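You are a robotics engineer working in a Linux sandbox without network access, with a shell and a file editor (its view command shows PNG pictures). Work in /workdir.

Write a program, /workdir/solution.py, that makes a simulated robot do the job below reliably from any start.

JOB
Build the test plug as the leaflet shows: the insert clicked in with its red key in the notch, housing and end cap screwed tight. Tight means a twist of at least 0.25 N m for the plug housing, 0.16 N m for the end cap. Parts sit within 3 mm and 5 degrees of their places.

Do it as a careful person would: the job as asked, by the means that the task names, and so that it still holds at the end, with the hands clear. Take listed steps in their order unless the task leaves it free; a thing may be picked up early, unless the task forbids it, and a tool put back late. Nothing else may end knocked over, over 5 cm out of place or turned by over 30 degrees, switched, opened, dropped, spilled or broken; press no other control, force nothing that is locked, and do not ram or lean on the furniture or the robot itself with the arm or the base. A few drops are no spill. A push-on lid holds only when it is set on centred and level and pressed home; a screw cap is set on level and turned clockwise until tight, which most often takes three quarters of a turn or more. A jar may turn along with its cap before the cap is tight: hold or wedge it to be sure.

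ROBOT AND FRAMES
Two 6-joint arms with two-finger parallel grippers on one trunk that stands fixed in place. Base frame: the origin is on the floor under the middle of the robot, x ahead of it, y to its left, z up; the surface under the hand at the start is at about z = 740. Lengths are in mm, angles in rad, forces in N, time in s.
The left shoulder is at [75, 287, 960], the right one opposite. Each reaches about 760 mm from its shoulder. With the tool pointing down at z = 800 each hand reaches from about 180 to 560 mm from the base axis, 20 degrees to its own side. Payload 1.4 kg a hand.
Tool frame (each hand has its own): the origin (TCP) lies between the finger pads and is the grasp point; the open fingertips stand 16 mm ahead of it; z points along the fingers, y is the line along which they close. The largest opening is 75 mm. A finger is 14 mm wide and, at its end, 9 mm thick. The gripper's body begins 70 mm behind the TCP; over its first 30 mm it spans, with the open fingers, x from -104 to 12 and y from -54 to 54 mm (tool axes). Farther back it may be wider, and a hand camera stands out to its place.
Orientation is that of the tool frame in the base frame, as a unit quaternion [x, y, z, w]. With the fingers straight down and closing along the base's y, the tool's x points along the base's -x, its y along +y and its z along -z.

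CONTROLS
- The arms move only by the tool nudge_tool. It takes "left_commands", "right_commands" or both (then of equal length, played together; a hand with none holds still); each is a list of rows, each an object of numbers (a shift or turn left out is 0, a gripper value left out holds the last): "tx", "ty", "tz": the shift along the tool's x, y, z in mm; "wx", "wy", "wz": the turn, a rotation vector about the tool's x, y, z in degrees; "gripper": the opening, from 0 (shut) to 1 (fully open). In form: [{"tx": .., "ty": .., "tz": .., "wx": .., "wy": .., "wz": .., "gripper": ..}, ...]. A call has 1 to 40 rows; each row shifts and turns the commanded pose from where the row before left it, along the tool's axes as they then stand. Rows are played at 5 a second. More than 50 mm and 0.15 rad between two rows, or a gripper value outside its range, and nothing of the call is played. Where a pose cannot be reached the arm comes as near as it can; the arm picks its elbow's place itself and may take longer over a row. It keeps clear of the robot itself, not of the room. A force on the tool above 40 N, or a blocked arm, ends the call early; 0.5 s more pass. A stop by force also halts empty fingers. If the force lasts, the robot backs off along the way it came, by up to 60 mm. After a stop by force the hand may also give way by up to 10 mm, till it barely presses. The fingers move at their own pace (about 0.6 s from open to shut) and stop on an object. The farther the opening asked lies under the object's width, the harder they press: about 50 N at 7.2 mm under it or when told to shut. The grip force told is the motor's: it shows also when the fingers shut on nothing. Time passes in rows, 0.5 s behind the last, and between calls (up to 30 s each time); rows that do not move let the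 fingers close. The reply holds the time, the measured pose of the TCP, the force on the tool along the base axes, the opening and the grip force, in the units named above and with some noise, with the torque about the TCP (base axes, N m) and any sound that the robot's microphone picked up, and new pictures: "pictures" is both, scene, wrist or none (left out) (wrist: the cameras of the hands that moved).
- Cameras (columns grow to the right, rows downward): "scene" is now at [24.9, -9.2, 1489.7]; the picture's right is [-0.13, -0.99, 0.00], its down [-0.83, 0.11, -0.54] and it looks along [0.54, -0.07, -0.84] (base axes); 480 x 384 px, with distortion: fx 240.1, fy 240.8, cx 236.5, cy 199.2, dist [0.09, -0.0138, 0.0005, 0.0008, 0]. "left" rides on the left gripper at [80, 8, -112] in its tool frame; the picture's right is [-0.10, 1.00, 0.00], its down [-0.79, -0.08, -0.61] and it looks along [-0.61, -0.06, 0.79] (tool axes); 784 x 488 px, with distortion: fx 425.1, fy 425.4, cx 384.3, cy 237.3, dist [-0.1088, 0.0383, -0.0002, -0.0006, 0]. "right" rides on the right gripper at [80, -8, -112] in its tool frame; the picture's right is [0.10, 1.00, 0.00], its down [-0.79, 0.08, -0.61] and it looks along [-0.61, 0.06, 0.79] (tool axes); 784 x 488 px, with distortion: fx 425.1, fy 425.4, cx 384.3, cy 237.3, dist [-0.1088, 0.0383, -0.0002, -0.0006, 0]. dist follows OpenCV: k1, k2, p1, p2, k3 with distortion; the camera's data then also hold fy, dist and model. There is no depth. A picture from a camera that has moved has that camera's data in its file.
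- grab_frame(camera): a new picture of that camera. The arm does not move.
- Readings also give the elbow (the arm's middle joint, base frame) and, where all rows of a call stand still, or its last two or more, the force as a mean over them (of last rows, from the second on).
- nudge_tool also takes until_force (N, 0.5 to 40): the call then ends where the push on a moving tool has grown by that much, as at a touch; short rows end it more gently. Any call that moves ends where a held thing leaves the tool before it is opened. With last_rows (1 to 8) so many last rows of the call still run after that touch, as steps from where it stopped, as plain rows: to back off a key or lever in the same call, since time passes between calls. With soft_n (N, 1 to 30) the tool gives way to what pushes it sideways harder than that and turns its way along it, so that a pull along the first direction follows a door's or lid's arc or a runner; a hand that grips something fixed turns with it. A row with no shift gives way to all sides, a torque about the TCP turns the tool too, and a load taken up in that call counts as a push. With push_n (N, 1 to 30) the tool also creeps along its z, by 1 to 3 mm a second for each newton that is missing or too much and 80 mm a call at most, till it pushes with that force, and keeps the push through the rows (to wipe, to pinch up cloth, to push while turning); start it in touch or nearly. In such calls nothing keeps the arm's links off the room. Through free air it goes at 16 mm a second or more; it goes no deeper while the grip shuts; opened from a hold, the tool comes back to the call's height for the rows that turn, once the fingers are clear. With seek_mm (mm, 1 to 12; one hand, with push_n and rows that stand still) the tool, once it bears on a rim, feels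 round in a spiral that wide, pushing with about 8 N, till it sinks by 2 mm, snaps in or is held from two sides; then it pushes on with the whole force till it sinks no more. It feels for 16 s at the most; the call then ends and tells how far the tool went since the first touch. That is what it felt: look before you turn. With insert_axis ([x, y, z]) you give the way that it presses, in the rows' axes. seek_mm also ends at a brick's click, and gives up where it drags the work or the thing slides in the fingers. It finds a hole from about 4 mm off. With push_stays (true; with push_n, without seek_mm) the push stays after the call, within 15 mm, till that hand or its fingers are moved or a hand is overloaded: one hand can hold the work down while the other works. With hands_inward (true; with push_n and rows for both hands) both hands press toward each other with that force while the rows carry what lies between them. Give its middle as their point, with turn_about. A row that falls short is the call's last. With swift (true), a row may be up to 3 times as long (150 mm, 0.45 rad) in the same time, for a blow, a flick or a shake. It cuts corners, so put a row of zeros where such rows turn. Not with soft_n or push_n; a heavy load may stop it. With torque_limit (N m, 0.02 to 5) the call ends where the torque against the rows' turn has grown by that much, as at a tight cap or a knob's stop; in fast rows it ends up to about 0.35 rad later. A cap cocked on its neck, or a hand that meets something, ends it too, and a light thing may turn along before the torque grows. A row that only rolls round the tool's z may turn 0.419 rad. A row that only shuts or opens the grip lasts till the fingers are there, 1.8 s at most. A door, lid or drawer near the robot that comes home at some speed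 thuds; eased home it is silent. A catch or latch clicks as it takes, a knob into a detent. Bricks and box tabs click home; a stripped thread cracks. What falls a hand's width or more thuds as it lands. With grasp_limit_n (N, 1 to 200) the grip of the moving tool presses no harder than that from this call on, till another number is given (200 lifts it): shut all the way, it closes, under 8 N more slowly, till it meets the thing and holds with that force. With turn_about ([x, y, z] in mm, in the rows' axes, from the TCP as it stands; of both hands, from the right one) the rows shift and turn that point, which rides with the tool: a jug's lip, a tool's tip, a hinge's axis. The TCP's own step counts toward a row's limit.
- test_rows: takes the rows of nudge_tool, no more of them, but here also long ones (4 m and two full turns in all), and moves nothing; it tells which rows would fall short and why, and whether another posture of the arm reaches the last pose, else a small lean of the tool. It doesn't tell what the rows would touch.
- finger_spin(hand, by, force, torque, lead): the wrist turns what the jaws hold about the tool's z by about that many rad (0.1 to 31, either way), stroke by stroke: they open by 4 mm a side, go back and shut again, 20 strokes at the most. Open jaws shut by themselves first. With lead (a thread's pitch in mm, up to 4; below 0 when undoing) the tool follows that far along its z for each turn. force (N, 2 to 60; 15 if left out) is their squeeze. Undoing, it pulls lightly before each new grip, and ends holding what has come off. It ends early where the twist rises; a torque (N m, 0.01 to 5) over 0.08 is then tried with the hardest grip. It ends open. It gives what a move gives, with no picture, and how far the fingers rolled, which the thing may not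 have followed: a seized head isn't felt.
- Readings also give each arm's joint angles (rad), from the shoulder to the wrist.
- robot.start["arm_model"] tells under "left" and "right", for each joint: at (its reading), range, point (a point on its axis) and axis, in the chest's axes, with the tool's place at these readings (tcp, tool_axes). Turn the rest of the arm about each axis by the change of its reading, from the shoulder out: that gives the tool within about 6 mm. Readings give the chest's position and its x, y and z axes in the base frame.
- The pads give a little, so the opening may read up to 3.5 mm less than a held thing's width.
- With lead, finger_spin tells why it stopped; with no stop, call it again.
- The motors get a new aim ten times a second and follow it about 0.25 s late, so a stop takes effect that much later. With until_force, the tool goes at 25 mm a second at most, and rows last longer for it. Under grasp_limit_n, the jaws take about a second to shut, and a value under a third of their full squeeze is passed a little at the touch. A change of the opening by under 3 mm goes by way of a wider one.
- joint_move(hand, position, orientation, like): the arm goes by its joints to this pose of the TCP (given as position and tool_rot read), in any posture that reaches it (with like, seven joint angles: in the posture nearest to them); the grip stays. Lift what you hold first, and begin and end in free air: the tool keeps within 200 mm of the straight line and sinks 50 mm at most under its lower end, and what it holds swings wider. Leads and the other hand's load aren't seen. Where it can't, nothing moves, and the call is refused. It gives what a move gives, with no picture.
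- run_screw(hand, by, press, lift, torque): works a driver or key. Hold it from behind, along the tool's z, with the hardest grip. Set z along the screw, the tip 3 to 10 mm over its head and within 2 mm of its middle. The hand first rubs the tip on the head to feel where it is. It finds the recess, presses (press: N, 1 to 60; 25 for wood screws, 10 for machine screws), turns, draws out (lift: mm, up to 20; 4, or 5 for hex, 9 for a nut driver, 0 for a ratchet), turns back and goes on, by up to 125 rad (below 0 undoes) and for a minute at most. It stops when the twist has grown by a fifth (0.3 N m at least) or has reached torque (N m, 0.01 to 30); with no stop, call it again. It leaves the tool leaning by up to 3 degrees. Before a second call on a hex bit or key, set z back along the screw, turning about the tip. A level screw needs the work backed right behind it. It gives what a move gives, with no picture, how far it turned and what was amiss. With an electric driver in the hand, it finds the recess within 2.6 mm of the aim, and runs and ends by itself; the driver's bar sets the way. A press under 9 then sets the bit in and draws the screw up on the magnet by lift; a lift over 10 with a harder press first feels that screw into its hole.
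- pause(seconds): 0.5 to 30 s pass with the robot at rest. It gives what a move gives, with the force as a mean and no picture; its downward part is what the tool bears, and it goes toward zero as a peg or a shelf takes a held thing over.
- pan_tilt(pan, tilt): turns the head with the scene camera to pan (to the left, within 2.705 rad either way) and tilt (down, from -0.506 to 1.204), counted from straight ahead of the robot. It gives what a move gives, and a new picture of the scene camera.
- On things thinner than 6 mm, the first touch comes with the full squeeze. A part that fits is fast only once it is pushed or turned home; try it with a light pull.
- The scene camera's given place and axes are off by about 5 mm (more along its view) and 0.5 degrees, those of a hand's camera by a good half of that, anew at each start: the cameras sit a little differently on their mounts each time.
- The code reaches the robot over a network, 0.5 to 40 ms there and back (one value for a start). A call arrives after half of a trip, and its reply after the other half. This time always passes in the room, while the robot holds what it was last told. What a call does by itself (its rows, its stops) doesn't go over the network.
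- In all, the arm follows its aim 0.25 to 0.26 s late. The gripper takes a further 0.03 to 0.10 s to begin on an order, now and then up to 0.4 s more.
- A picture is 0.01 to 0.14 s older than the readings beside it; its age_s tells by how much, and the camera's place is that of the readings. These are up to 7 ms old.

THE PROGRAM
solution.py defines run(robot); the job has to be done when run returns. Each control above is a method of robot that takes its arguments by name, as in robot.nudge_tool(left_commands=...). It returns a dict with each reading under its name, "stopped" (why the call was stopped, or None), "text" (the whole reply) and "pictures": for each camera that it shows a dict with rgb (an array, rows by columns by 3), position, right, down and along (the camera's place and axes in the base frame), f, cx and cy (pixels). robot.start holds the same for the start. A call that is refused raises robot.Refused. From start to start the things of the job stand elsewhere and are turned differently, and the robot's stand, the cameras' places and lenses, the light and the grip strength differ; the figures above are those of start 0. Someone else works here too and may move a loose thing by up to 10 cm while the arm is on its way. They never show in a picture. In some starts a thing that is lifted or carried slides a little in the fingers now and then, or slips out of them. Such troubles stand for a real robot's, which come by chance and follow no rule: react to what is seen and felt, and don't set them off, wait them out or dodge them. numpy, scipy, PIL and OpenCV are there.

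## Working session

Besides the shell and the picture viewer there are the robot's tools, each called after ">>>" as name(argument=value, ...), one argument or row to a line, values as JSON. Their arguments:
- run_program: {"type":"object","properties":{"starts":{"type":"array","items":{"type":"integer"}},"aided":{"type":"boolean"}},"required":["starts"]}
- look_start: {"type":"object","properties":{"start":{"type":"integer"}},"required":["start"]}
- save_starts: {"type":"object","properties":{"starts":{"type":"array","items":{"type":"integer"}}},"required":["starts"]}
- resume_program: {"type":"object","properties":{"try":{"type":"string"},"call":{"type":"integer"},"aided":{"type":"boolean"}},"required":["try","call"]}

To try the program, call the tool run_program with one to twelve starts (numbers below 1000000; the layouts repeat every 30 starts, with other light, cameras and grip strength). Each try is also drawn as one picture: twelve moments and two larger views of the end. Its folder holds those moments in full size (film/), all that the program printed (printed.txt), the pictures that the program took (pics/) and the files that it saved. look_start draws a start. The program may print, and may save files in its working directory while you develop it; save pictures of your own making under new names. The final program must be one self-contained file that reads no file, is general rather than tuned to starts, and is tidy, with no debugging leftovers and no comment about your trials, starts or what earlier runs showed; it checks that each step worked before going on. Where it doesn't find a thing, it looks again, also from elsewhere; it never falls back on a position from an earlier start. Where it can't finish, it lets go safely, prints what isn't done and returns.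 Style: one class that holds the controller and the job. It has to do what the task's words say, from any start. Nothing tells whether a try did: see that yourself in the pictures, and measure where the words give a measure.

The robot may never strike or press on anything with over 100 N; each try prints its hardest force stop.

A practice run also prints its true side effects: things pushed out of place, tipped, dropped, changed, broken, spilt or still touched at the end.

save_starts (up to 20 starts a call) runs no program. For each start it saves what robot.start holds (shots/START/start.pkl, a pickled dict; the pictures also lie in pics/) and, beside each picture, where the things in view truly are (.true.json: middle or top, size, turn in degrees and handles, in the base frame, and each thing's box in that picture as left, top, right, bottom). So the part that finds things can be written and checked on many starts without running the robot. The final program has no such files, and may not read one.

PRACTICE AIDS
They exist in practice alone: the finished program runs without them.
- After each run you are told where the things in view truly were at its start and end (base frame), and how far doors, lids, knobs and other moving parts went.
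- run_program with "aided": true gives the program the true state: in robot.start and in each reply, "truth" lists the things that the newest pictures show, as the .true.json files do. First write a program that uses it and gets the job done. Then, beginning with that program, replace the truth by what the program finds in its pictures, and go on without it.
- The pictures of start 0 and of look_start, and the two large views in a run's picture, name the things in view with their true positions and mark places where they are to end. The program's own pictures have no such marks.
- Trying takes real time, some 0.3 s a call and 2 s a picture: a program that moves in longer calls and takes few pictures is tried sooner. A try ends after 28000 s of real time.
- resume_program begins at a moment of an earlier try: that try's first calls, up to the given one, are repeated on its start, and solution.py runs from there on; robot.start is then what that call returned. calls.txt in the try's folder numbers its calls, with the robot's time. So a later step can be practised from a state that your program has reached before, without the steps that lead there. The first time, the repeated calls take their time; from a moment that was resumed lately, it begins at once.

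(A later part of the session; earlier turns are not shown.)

View /workdir/view/a.png

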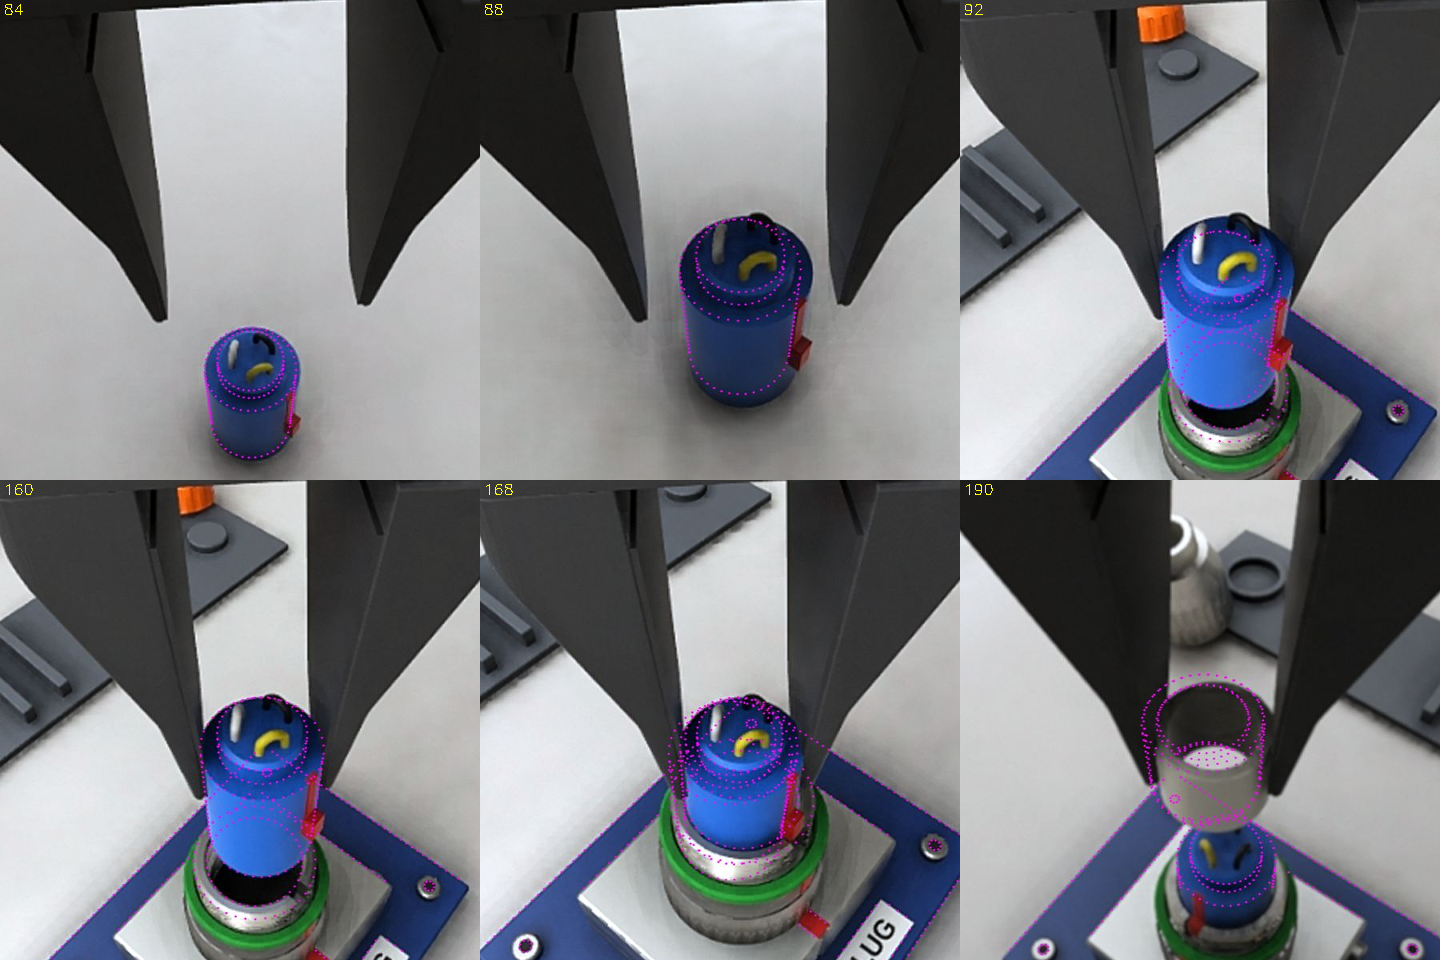

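```bash
cd /workdir && wc -l dev/*.py && ls runs | tail -8
```

```text
    52 dev/arm.py
    20 dev/armerr.py
    42 dev/ba0.py
    64 dev/base0.py
    61 dev/cal.py
    14 dev/collect.py
    19 dev/collect2.py
   767 dev/ctl.py
    11 dev/data.py
    22 dev/dbg.py
    13 dev/envelope.py
   166 dev/exp.py
    44 dev/fing.py
    41 dev/fixshape.py
    38 dev/full.py
    28 dev/geo.py
    21 dev/jo.py
    22 dev/jo2.py
    29 dev/kin.py
    12 dev/looks.py
    27 dev/mont.py
    54 dev/near.py
    10 dev/ov.py
     8 dev/ovs.py
    36 dev/parts.py
    12 dev/plant.py
    22 dev/plant2.py
    16 dev/plant3.py
    11 dev/prof.py
    13 dev/pv.py
    25 dev/ringcal.py
    41 dev/room.py
   182 dev/scene.py
    52 dev/shape.py
    15 dev/summ.py
     8 dev/t1.py
    14 dev/t2.py
    15 dev/tnear.py
    29 dev/tplan.py
    19 dev/tscene.py
    12 dev/tscene2.py
    12 dev/tscene3.py
   400 dev/vis.py
   376 dev/vis_old.py
  2895 total
033_start70
033_start71
033_start79
033_start82
034_start1
035_start1
036_start1
036_start3
```

```bash
cd /workdir && cat dev/ctl.py
```

```text
from room import *

HANDS = ("left", "right")
MOUNTS = {"left": frame((79.92, 7.87, -112.06), (-0.496, -0.5474, 1.6015)),
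          "right": frame((80.08, -7.96, -111.48), (-0.5335, -0.4835, 1.4155))}
FOLDED = np.array([-1.0, -0.25, 1.75, 1.25, 1.57, 0.0])
PLATFORM = block(frame(), 165, 430, 0, 900)
WIDE = 75.0
PITCH = 1.5


class Steps(SimpleNamespace):
    pass


# For each part, in the leaflet's order. Heights are those of its foot: grip is measured from there, the others in the
# fixture's frame. It is lined up at each gate (height, tolerance), may catch at snag, and has gone on when it is at rest.
PARTS = {
    "ring": SimpleNamespace(grip=2.5, gates=[(78, 0.9)], snag=72.0, rest=65.5, score=0.4, torque=0),
    "insert": SimpleNamespace(grip=33.0, gates=[(77, 0.8)], snag=72.4, rest=57.5, score=0.42, torque=0),
    "sleeve": SimpleNamespace(grip=13.0, gates=[(103, 1.0), (96.5, 0.45)], snag=92.8, rest=87.7, score=0.6, torque=0),
    "housing": SimpleNamespace(grip=24.0, gates=[(115, 2.0), (78, 0.9)], snag=72.4, rest=69.4, score=0.6, torque=0.5),
    "cap": SimpleNamespace(grip=12.0, gates=[(130, 0.8)], snag=125.1, rest=118.0, score=0.45, torque=0.4),
}


def grasps(name, extra=0.0):
    """Tool poses in a part's frame, by azimuth and tilt, that hold it across its axis."""
    return frame((PARTS[name].grip + extra) * UP) @ pointing(AZIMUTHS[:, None], TILTS) @ frame((0, 0, -10))


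def width_of(name):
    return 2 * SIZES[name][0]


def upright(pose):
    """The pose turned by the shortest way till its z points up."""
    lean = np.cross(pose[:3, 2], UP)
    return frame(pose[:3, 3], unit(lean) * np.arccos(np.clip(pose[2, 2], -1, 1))) @ frame(rotvec=turn_of(pose))


def cheapest(cost):
    return np.unravel_index(np.argmin(cost), cost.shape)


class PlugBuilder:
    """Builds the test plug. Steps that go wrong raise RuntimeError, and are then tried again from a new look."""

    def __init__(self, robot):
        self.robot, self.reading = robot, robot.start
        chest = frame_of_axes(self.reading["chest position"], self.reading["chest axes"])
        self.arms = {hand: make_arm(self.reading["arm_model"][hand], chest) for hand in HANDS}
        for hand, arm in self.arms.items():
            arm.mount = find_mount(make_view(self.reading["pictures"][hand]), MOUNTS[hand], self.opening(hand))[0]
            arm.sightings, arm.slack, arm.acquainted = [], np.eye(4), False
        self.bench = None
        self.built, self.loose, self.known, self.shunned = {}, {}, {}, {}
        self.hand, self.held, self.clicked = HANDS[0], None, False
        self.random, self.setbacks = np.random.default_rng(0), 0

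    # Moving

    def opening(self, hand):
        return self.reading[hand + "_gripper_width"]

    def joints(self, hand):
        """The arm's true joint angles, from the finer reading of the tool's pose."""
        arm, scale = self.arms[hand], np.array([1, 1, 1, 100, 100, 100])
        read = frame(self.reading[hand + "_position"], Rotation.from_quat(self.reading[hand + "_tool_rot"]).as_rotvec())
        joints = np.array(self.reading[hand + "_joint angles"])[arm.used]
        tools, _, motion = chain(arm, joints[None])
        motion = motion[0] * scale
        return joints + arm.errors + np.linalg.solve(motion @ motion.T + 400 * np.eye(6),
                                                     motion @ (gap_between(tools[0], read) * scale))

    def tool(self, hand):
        arm = self.arms[hand]
        return chain(arm, self.joints(hand)[None])[0][0] @ arm.slack

    def send(self, hand, rows, **options):
        for first in range(0, len(rows), 40):
            self.reading = self.robot.nudge_tool(**{hand + "_commands": rows[first:first + 40]}, **options)
            self.clicked |= "snap" in self.reading["text"]
            if self.held and self.opening(hand) < width_of(self.held.name) - 7:
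                name, self.held = self.held.name, None
                raise RuntimeError(f"the {name} slipped out of the fingers")
            if "out of reach" in self.reading["text"]:
                raise RuntimeError(f"the {hand} arm fell short")
            if self.reading["stopped"]:
                if "torque_limit" in options and "torque" in self.reading["stopped"]:
                    return
                raise RuntimeError(f"the {hand} arm was stopped: {self.reading['stopped']}")

    def follow(self, hand, path, pace=40.0, opening=None, rest=0, **options):
        """Moves through a list of true joint angles, by at most pace (mm) in a row."""
        arm, path = self.arms[hand], np.vstack([self.joints(hand), path])
        fine = np.vstack([np.linspace(a, b, 8, endpoint=False) for a, b in zip(path, path[1:])] + [path[-1]])
        poses = chain(arm, fine)[0]
        gaps = gap_between(poses[:-1], poses[1:])
        length = np.r_[0, np.cumsum(np.maximum(np.linalg.norm(gaps[:, :3], axis=1) / pace,
                                               np.linalg.norm(gaps[:, 3:], axis=1) / 0.135) + 1e-9)]
        marks = np.linspace(0, length[-1], 1 + int(np.ceil(length[-1])))
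        poses = chain(arm, np.stack([np.interp(marks, length, angles) for angles in (fine - arm.errors).T], axis=1))[0]
        steps = inverse(poses[:-1]) @ poses[1:]
        rows = [dict(zip(("tx", "ty", "tz", "wx", "wy", "wz"), row.tolist()))
                for row in np.hstack([steps[:, :3, 3], np.degrees(turn_of(steps))])]
        if opening is not None:
            rows[0]["gripper"] = min(opening / WIDE, 1.0)
        self.send(hand, rows + [{}] * rest, **options)

    def line(self, hand, goal, start=None):
        """Joint angles along the straight way to a pose, as far as the arm can follow it, and whether it can."""
        arm, seed = self.arms[hand], self.joints(hand) if start is None else start
        here = chain(arm, seed[None])[0][0]
        gap = gap_between(here, goal)
        shares = np.linspace(0, 1, 2 + int(max(np.linalg.norm(gap[:3]) / 15, np.linalg.norm(gap[3:]) / 0.1)))[1:, None]
        poses = frame(here[:3, 3] + shares * gap[:3], shares * gap[3:]) @ frame(rotvec=turn_of(here))
        path, reached = solve(arm, poses, seed, 0.01)
        return path, reached.all()

    def glide(self, hand, goal, pace=20.0, gain=1.0, **options):
        """Moves straight toward a pose, by a share (gain) of the way."""
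        here = self.tool(hand)
        gap = gain * gap_between(here, goal)
        goal = frame(here[:3, 3] + gap[:3], gap[3:]) @ frame(rotvec=turn_of(here))
        path, reached = self.line(hand, goal @ inverse(self.arms[hand].slack))
        if not reached:
            raise RuntimeError(f"the {hand} arm does not reach")
        self.follow(hand, path, pace, **options)

    def settle(self, hand, goal, tolerance=1.3, tries=4):
        """Makes up for what the soft joints have left of the way to a pose."""
        for _ in range(tries):
            if np.linalg.norm(gap_between(self.tool(hand), goal) * (1, 1, 0.8, 40, 40, 40)) < tolerance:
                return
            self.glide(hand, goal, 8, 0.8)

    def lift(self, hand, height, pace=15.0):
        self.follow(hand, self.line(hand, raised(self.tool(hand) @ inverse(self.arms[hand].slack), height))[0], pace)

    def grip(self, hand, opening):
        self.send(hand, [{"gripper": min(opening / WIDE, 1.0)}, {}])

    def top(self):
        return max([RIM] + [z + SIZES[name][1] for name, z in self.built.items()])

    def obstacles(self, without=None):
        """What stands on the bench. The fixture counts as high as it is built, unless the hand is to work on it."""
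        bench = self.bench
        things = [PLATFORM, block(bench.leaflet @ frame(rotvec=(0, -SHEET_LEAN, 0)) @ frame((-55, 0, 0)), 59, 216, -60, 303),
                  block(bench.fixture, 31, 37, 0, BLOCK + 1), block(bench.fixture, 41, 30, 0, 27)]
        things += [block(bench.board @ frame((0, side * 740, 0)), 500, 300, 0, 120) for side in (-1, 1)]
        if without != "plug":
            things += [block(bench.fixture, 0, 0, 0, min(self.top(), top), radius) for radius, top in ((22, 98), (18, 140))]
        for name, pose in self.loose.items():
            if name != without:
                sure = pose is self.known.get(name)
                radius, height = SIZES["housing" if name == "sleeve" and not sure else name]
                doubt = 1 if sure else 6
                things.append(block(pose, 0, 0, -doubt, height + doubt, radius + doubt))
        return things

    def ground(self):
        """The bench, the fixture's plate and its bolts, the peg board and the rails across its middle."""
        board, ring = self.bench.board, self.known.get("ring")
        rails = board if ring is None or ring[2, 3] < TABLE + 12 else frame((ring[:3, 3] - board[:3, 3]) * (1, 1, 0)) @ board
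        return [block(frame(), 2000, 2000, 0, TABLE), block(board, BOARD[0], BOARD[1], -50, BOARD[2]),
                block(rails, 31, 15, 0, RAILS + 3), block(self.bench.fixture, 52, 67, -50, PLATE + 2)
                ] + [block(self.bench.fixture @ frame(bolt), 0, 0, 0, 16, 9) for bolt in grid_of((-38, 38), (-53, 53), [0])]

    def room(self, hand, joints, balls, obstacles):
        """For rows of joint angles: how far the hand (or other balls) and the forearm stay from the obstacles."""
        poses, places, _ = chain(self.arms[hand], joints)
        forearm = places[:, 3:4] + np.array([0, 0.25, 0.5, 0.75])[:, None] * (places[:, 2:3] - places[:, 3:4])
        points = np.float32(np.concatenate([apply(poses, balls[:, :3]), forearm], axis=1))
        return (clearance(points, obstacles) - np.r_[balls[:, 3], [52] * 4]).min(axis=1)

    def travel(self, hand, goal, opening=None):
        """Goes to joint angles by the lowest way that keeps clear of everything."""
        arm, start = self.arms[hand], self.joints(hand)
        balls = hand_balls(max(self.opening(hand), opening or 0))
        if self.held:
            balls = np.vstack([balls, np.pad(hull_of(self.held.name, self.held.pose)[::3], ((0, 0), (0, 1)))])
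        obstacles = self.obstacles() + [block(frame(), 2000, 2000, 0, TABLE + 55)]
        ends, ways = chain(arm, np.array([start, goal]))[0], []
        for fold in (0, 0.3, 0.6, 1):
            for height in TABLE + np.array([90, 115, 140, 165, 190, 220, 260]):
                up, down = (self.line(hand, raised(pose, max(height - pose[2, 3], 0)), joints)[0]
                            for pose, joints in zip(ends, (start, goal)))
                over = np.linspace(up[-1], down[-1], 31)
                over[:, 1:] += (FOLDED[1:] - over[:, 1:]) * fold * np.minimum(1, 4 * np.sin(np.linspace(0, np.pi, 31)) / np.pi)[:, None]
                ways.append((self.room(hand, over, balls, obstacles).min(), np.vstack([up, over, down[::-1], goal])))
                if ways[-1][0] > 15:
                    break
            if ways[-1][0] > 15:
                break
        gap, way = max(ways, key=lambda way: way[0])
        if gap < 0:
            raise RuntimeError(f"there is no clear way for the {hand} arm")
        arm.slack = np.eye(4)
        self.follow(hand, way, opening=opening)

    def travel_to(self, hand, pose, opening=None):
        joints, reached = solve(self.arms[hand], pose[None], margin=0.02)
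        if not reached[0]:
            raise RuntimeError(f"the {hand} arm does not reach")
        self.travel(hand, joints[0], opening)

    def park(self, hand):
        """Folds the arm away to its side, out of the head camera's view."""
        joints = self.joints(hand)
        if np.abs(joints - FOLDED).max() < 0.2:
            return
        if self.bench is None:
            self.follow(hand, [np.r_[joints[0], FOLDED[1:]], FOLDED])
        else:
            self.travel(hand, FOLDED)

    def engage(self, hand):
        """Clears the other arm away and gets this one ready for work."""
        self.park(HANDS[hand == HANDS[0]])
        self.hand = hand
        if not self.arms[hand].acquainted:
            self.acquaint(hand)

    def strain(self, poses, opening, obstacles, lift=30):
        """A cost for each hand and tool pose: infinite where the arm cannot work there, higher where room is short."""
        flat, balls = poses.reshape(-1, 4, 4), hand_balls(opening)
        cost = np.full((len(HANDS), len(flat)), np.inf)
        for row, (hand, arm) in zip(cost, self.arms.items()):
            outward = flat[:, :3, 3] - arm.points[0]
            index = np.flatnonzero((np.linalg.norm(outward, axis=1) < 780) & (flat[:, 2, 2] < -0.56))
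            joints, reached = solve(arm, flat[index], margin=0.1)
            index, joints = index[reached], joints[reached]
            if len(index):
                spare = [solve(arm, frame(further * unit(outward[index] * (1, 1, 0)) + lift * UP) @ flat[index], joints, 0.04)[1]
                         for further in (3, 18)]
                gap, height = (self.room(hand, joints, balls, some) for some in (obstacles, self.ground()))
                tight = np.minimum(joints - arm.low - arm.errors, arm.high + arm.errors - joints).min(axis=1)
                row[index] = np.where(spare[0] & (gap > 0) & (height > -3), 3 * ~spare[1] + 6 * share(gap, 14, 0) ** 2
                                      + 4 * share(height, 4, -3) + share(tight, 0.3, 0.1), np.inf)
        cost += self.random.uniform(0, min(self.setbacks, 3), cost.shape)
        return cost.reshape((len(HANDS),) + poses.shape[:-2])

    # Looking

    def look(self, hand):
        arm = self.arms[hand]
        view = make_view(self.robot.grab_frame(camera=hand)["pictures"][hand])
        view.pose = self.tool(hand) @ arm.mount
        hide_gripper(view, arm.mount, self.opening(hand))
        return view

    def look_from_head(self):
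        for hand in (self.hand,) + HANDS:
            self.park(hand)
        view = make_view(self.robot.grab_frame(camera="scene")["pictures"]["scene"])
        view.pose[:3, 3] += self.bench.shift if self.bench else 0
        return view

    def find_bench(self):
        """Finds the peg board, the fixture, the leaflet and the bench's edge, turning the head if need be."""
        for pan in (None, 0.0, -0.5, 0.5, -0.25, 0.25):
            if pan is not None:
                self.robot.pan_tilt(pan=pan, tilt=1.0)
            view = self.look_from_head()
            board, board_rating = find_board(view)
            fixture, fixture_rating = find_fixture(view, board @ frame((190, 0, FOOT)), (130, 260, np.pi), (8, 8, 0.13))
            leaflet, leaflet_rating = find_leaflet(view, board)
            if board_rating > 0.7 and fixture_rating > 0.72 and leaflet_rating > 0.2:
                self.bench = SimpleNamespace(board=board, fixture=fixture, leaflet=leaflet, shift=np.zeros(3),
                                             brink=find_brink(view, board, fixture)[0], first=fixture)
                return
        raise RuntimeError("the fixture and its peg board were not found")

    def note_spots(self, view):
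        """Takes the places of the loose parts from a picture; a known pose is kept where it agrees."""
< truncated lines 278-473 >
...ots(name):
            poses = frame(spot) @ holds
            stand = self.strain(poses, opening, obstacles, 15)
            for turn in turns:
                then = 7 + (np.roll(stand, -turn, axis=1) + mate).min()
                for slop in range(-2, 3):
                    cost = take + np.roll(stand, (-turn, -slop), axis=(1, 2)) + 1.5 * abs(slop) + then
                    best = cheapest(cost)
                    plans.append((cost[best], best, np.roll(poses, (-turn, -slop), axis=(0, 1))[best[1:]]))
        if np.isfinite([plan[0] for plan in plans]).any() or name == "ring":
            return plans
        for spot in self.free_spots(name)[:6]:
            for lying in resting_poses(name)[2][::3]:
                poses = frame(spot) @ lying @ holds[::len(AZIMUTHS) // 2]
                lie = self.strain(poses, opening, obstacles, 15)
                then = 20 + lie[..., np.abs(TILTS) < 0.95].min()
                for side in (0, 1):
                    for slop in range(-2, 3):
                        cost = take + np.roll(lie[:, side, None], -slop, axis=2) + 1.5 * abs(slop) + then
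                        best = cheapest(cost)
                        plans.append((cost[best], best, np.roll(poses[side], -slop, axis=0)[best[2]]))
        return plans

    def pick(self, hand, name, goal):
        """Takes a part with the tool at about this pose, making sure on the way that it is still there."""
        pose = self.known[name].copy()
        self.travel_to(hand, raised(goal, 12) @ frame((0, 0, -35)), width_of(name) + 16)
        for span, back in ((18, 22), (5, 0), (4, 0)):
            view = self.look(hand)
            result = refit(view, name, pose, span, 8, 0.03)
            self.trace("pick " + name, view, {name: result})
            if result.score < PARTS[name].score - 0.1:
                raise RuntimeError(f"the {name} is no longer where it was seen")
            move = frame(apply(result.pose, PARTS[name].grip * UP) - apply(pose, PARTS[name].grip * UP))
            pose, goal = move @ pose, move @ goal
            if span > 4:
                self.glide(hand, goal @ frame((0, 0, -back)), 10)
        self.settle(hand, goal)
        held = inverse(self.tool(hand)) @ pose
        self.grip(hand, 0)
        if abs(self.opening(hand) + 1.5 - width_of(name)) > 3.5:
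            raise RuntimeError(f"the fingers missed the {name}")
        self.held = SimpleNamespace(name=name, pose=frame((0, -apply(held, PARTS[name].grip * UP)[1], 0)) @ held)
        del self.loose[name], self.known[name]
        self.shunned.pop(name, None)
        self.lift(hand, 25, 8)

    def release(self, hand):
        name, self.held = self.held.name, None
        self.grip(hand, width_of(name) + 14)

    def put_down(self, hand, goal):
        """Sets the held part down on the bench, with the tool turned as at this pose and over it."""
        name = self.held.name
        self.travel_to(hand, raised(goal, 25))
        self.sight_held(hand, self.look(hand))
        goal = raised(goal, TABLE - 1 - hull_of(name, goal @ self.held.pose)[:, 2].min())
        self.glide(hand, goal, 5)
        self.settle(hand, goal, 1.5, 2)
        self.loose[name] = self.tool(hand) @ self.held.pose
        self.release(hand)
        self.glide(hand, raised(self.tool(hand), 10) @ frame((0, 0, -35)), 10)

    def fetch(self, name):
        """Gets a part into a hand that can set it on."""
        self.locate(name)
        for _ in range(4):
            hand, goal, put = self.plan(name)
            if not self.arms[hand].acquainted:
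                self.engage(hand)
                hand, goal, put = self.plan(name)
            self.engage(hand)
            self.pick(hand, name, goal)
            if put is None:
                return
            self.put_down(hand, put)
            if not self.examine(name):
                self.locate(name)
        raise RuntimeError(f"the {name} could not be brought to the fixture")

    # Building

    def sight_held(self, hand, view):
        """Fits the held part in a picture, and hides it there."""
        held, tool = self.held, self.tool(hand)
        for span, shift, lean in ((3, 2, 0.03), (10, 6, 0.15)):
            result = refit(view, held.name, tool @ held.pose, span, shift, lean)
            self.trace("held", view, {held.name: result})
            if result.score > 0.45:
                held.pose = inverse(tool) @ result.pose
                break
        hide(view, hull_of(held.name, inverse(view.pose) @ tool @ held.pose), 3)

    def measure(self, hand):
        """The held part's pose in the fixture's frame, from a new picture."""
        view = self.look(hand)
        self.sight_held(hand, view)
        if not self.sight_fixture(hand, view):
            raise RuntimeError("the fixture does not show in the hand's picture")
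        pose = inverse(self.bench.fixture) @ self.tool(hand) @ self.held.pose
        self.trace("measure", None, pose)
        return pose

    def steer(self, hand, place, spin, pace=5.0, gain=1.0):
        """Moves the held part, upright and with this spin, toward a place in the fixture's frame."""
        pose = inverse(self.bench.fixture) @ self.tool(hand) @ self.held.pose
        goal = frame(place, spin * UP) if self.held.name == "insert" else frame(place - pose[:3, 3]) @ upright(pose)
        self.glide(hand, self.bench.fixture @ goal @ inverse(self.held.pose), pace, gain)

    def line_up(self, hand, aim, height, tolerance, spin=0.0):
        """Brings the held part over a place, at a height, till the pictures show it there."""
        self.steer(hand, np.r_[aim, height], spin, 8)
        for _ in range(6):
            pose = self.measure(hand)
            askew = np.linalg.norm(pose[:2, 2]) > 0.03 or self.held.name == "insert" and abs(bearing(pose[:3, 0]) - spin) > 0.025
            if np.linalg.norm(pose[:2, 3] - aim) < tolerance and pose[2, 3] < height + 3 and not askew:
                break
            self.steer(hand, np.r_[aim, height], spin, gain=0.7)
        return inverse(self.bench.fixture) @ self.tool(hand) @ self.held.pose

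    def set_on(self, hand):
        """Lowers the held part into its place. Where it catches, it is lifted and lined up anew."""
        name, part = self.held.name, PARTS[self.held.name]
        spins = [0] if name == "insert" else AZIMUTHS
        poses = self.bench.fixture @ frame(part.rest * UP, np.outer(spins, UP)) @ inverse(self.held.pose)
        cost = self.strain(poses, width_of(name) + 14, self.obstacles("plug"), part.gates[0][0] + 12 - part.rest)[HANDS.index(hand)]
        cost = cost + 0.3 * sum(np.minimum(np.roll(cost, step), 2) for step in (-1, 1, 2, 3))
        self.travel_to(hand, raised(poses[cost.argmin()], part.gates[0][0] + 12 - part.rest))
        self.measure(hand)
        aim, gates, beyond = np.zeros(2), part.gates, 5.0 * (name != "ring")
        for attempt in range(12):
            stray = self.random.normal(0, 0.07 * attempt, 2)
            for height, tolerance in gates:
                pose = self.line_up(hand, aim + stray, height, tolerance)
            self.lift(hand, part.rest - beyond - pose[2, 3], 4)
            pose = self.measure(hand)
            if pose[2, 3] < (part.rest + part.snag) / 2 + (name == "housing"):
                return beyond
            if abs(pose[2, 3] - part.snag) < 2.5:
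                sight = pose[:3, 3] - apply(inverse(self.bench.fixture) @ self.tool(hand), self.arms[hand].mount[:3, 3])
                aim += 0.6 * (sight[:2] * (pose[2, 3] - part.snag) / sight[2] - aim)
            gates = [gate for gate in part.gates if gate[0] < pose[2, 3] + 8] or part.gates[-1:]
            self.lift(hand, pose[2, 3] - part.rest + beyond + 8, 8)
            self.measure(hand)
        raise RuntimeError(f"the {name} would not go on")

    def click_in(self, hand):
        """Presses the insert home, twisting it to and fro while its key rests on the rim. Returns the extra stroke."""
        pressed = 0.0
        for twist in np.radians([0, 4, -8, 12, -16, 20, -24, 28, -32, 36]):
            if twist:
                self.swing(hand, twist, pace=2)
            self.lift(hand, -7 * (pressed < 10), 3)
            pressed += 7 * (pressed < 10)
            if self.clicked or self.measure(hand)[2, 3] < 54:
                break
        else:
            raise RuntimeError("the insert's key did not find the notch")
        while not self.clicked and pressed < 45:
            self.lift(hand, -5, 3)
            pressed += 5
        if not self.clicked:
            raise RuntimeError("the insert did not click in")
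        return pressed

    def swing(self, hand, angle, sink=0.0, pace=40.0, **options):
        """Turns the tool about the plug's axis, sinking by so much a turn. Returns the angle that it was sent."""
        arm, fixture = self.arms[hand], self.bench.fixture
        angles = np.linspace(0, angle, 2 + int(abs(angle) / 0.1))[1:, None]
        poses = fixture @ frame(angles * sink / (2 * np.pi) * UP, angles * UP) @ inverse(fixture) @ self.tool(hand)
        joints = self.joints(hand)
        roll = np.sign(chain(arm, joints[None])[2][0, 5, 5]) * np.eye(6)[5]
        path, reached = solve(arm, poses @ inverse(arm.slack), joints + angles * roll, 0.03)
        count = np.cumprod(reached).sum()
        if count:
            self.follow(hand, path[:count], pace, **options)
        return angles[count - 1, 0] if count else 0.0

    def choose_stroke(self, name):
        """The hand, the first grasp and the angle of the longest clockwise stroke round a screwed part."""
        holds = grasps(name, 1.0)[:, :7]
        cost = self.strain(self.bench.fixture @ frame(self.built[name] * UP) @ holds, width_of(name) + 16, self.obstacles("plug"), 5)
        steps = np.cumprod([np.roll(cost < 4 + min(self.setbacks, 3), step, axis=1) for step in range(16)], axis=0).sum(axis=0)
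        merit = np.where(steps > 2, steps - 10 * TILTS[:7], -np.inf)
        merit[HANDS.index(self.hand)] += 1.5
        best = cheapest(-merit)
        self.trace("stroke", None, (HANDS[best[0]], best, steps[best]))
        if np.isinf(merit[best]):
            raise RuntimeError(f"neither hand can turn the {name}")
        return HANDS[best[0]], holds[best[1:]], (steps[best] - 1) * AZIMUTHS[1]

    def turn(self, hand, name, stroke):
        """Turns the gripped part clockwise by a stroke at most. Returns the angle, and whether the part is tight."""
        start, sent, torque = self.tool(hand), 0.0, PARTS[name].torque

        def turned():
            return (0.5 - turn_of(upright(self.tool(hand) @ inverse(start)))[2]) % (2 * np.pi) - 0.5

        while stroke - turned() > 0.12:
            if not self.swing(hand, turned() - stroke, PITCH, torque_limit=0.25) or not self.reading["stopped"]:
                break
            for sent in np.cumsum([0.045] * 8):
                if not self.swing(hand, -0.045, rest=3):
                    return turned(), False
                self.trace("torque", None, (np.degrees(turned()), self.reading[hand + "_moment"]))
                if self.reading[hand + "_moment"][2] > torque:
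                    self.swing(hand, 0.08)
                    return turned(), True
        return turned(), False

    def screw(self, name):
        """Screws a part down, stroke by stroke, till it is tight."""
        hand, hold, stroke = self.choose_stroke(name)
        self.engage(hand)
        opening = width_of(name) + 16
        self.travel_to(hand, self.bench.fixture @ frame((self.built[name] + SIZES[name][1] - PARTS[name].grip + 15) * UP) @ hold, opening)
        self.sight_fixture(hand, self.look(hand))
        total = 0.0
        while total < 7 * 2 * np.pi:
            goal = self.bench.fixture @ frame(self.built[name] * UP) @ hold
            self.glide(hand, goal, 10)
            self.settle(hand, goal, 1.8, 3)
            self.grip(hand, 0)
            if abs(self.opening(hand) + 1.5 - width_of(name)) > 3.5:
                raise RuntimeError(f"the fingers missed the {name} on the fixture")
            angle, tight = self.turn(hand, name, stroke)
            self.trace("turned", None, (np.degrees(angle), np.degrees(total + angle), self.reading[hand + "_moment"]))
            self.grip(hand, opening)
            if tight:
                self.built[name] = SEATS[name]
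                return
            total += max(angle, 0.3)
            self.built[name] = max(SEATS[name], self.built[name] - angle * PITCH / (2 * np.pi))
            self.swing(hand, angle)
        raise RuntimeError(f"the {name} did not come tight")

    def inspect(self, hand, name):
        """Withdraws from the fixture and looks whether the part sits where it should."""
        height = self.built.pop(name)
        self.lift(hand, max(SIZES[name][1] - PARTS[name].grip, 0) + 25)
        view = self.look(hand)
        bare = SimpleNamespace(**{**vars(view), "hidden": view.hidden.copy()})
        hide(bare, hull_of(name, inverse(view.pose) @ self.bench.fixture @ frame(height * UP)), 3)
        self.sight_fixture(hand, bare)
        view.pose = bare.pose
        result = refit(view, name, self.bench.fixture @ frame(height * UP), 6, 3, 0.06)
        self.trace("inspect", view, {name: result})
        self.trace("measure", None, inverse(self.bench.fixture) @ result.pose)
        self.built[name] = height

    def install(self, name):
        if name not in self.built:
            self.fetch(name)
            hand, self.clicked = self.hand, False
            pressed = self.set_on(hand)
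            if name == "insert":
                pressed += self.click_in(hand)
            self.lift(hand, 0.7 * pressed)
            self.release(hand)
            self.built[name] = PARTS[name].rest if PARTS[name].torque else SEATS[name]
            self.inspect(hand, name)
        if PARTS[name].torque:
            self.screw(name)
            self.inspect(self.hand, name)

    def recover(self):
        """Gets back to empty hands in free air."""
        hand = self.hand
        if self.held:
            self.lift(hand, 45)
            name = self.held.name
            poses = frame(self.free_spots(name))[:, None] @ frame(rotvec=np.outer(AZIMUTHS, UP)) @ inverse(self.held.pose)
            cost = self.strain(poses, width_of(name) + 16, self.obstacles(), 25)[HANDS.index(hand)]
            self.put_down(hand, poses[cheapest(cost)])
        else:
            self.grip(hand, min(max(self.opening(hand) + 12, 45), 60))
            self.lift(hand, 45)

    def build(self):
        self.find_bench()
        for name in PARTS:
            for self.setbacks in range(6):
                try:
                    self.install(name)
                    break
                except RuntimeError as error:
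                    self.trace("ERROR", None, str(error))
                    self.recover()
            else:
                print("not done", name)
                break
        self.park(self.hand)

    def trace(self, *args):
        pass
```

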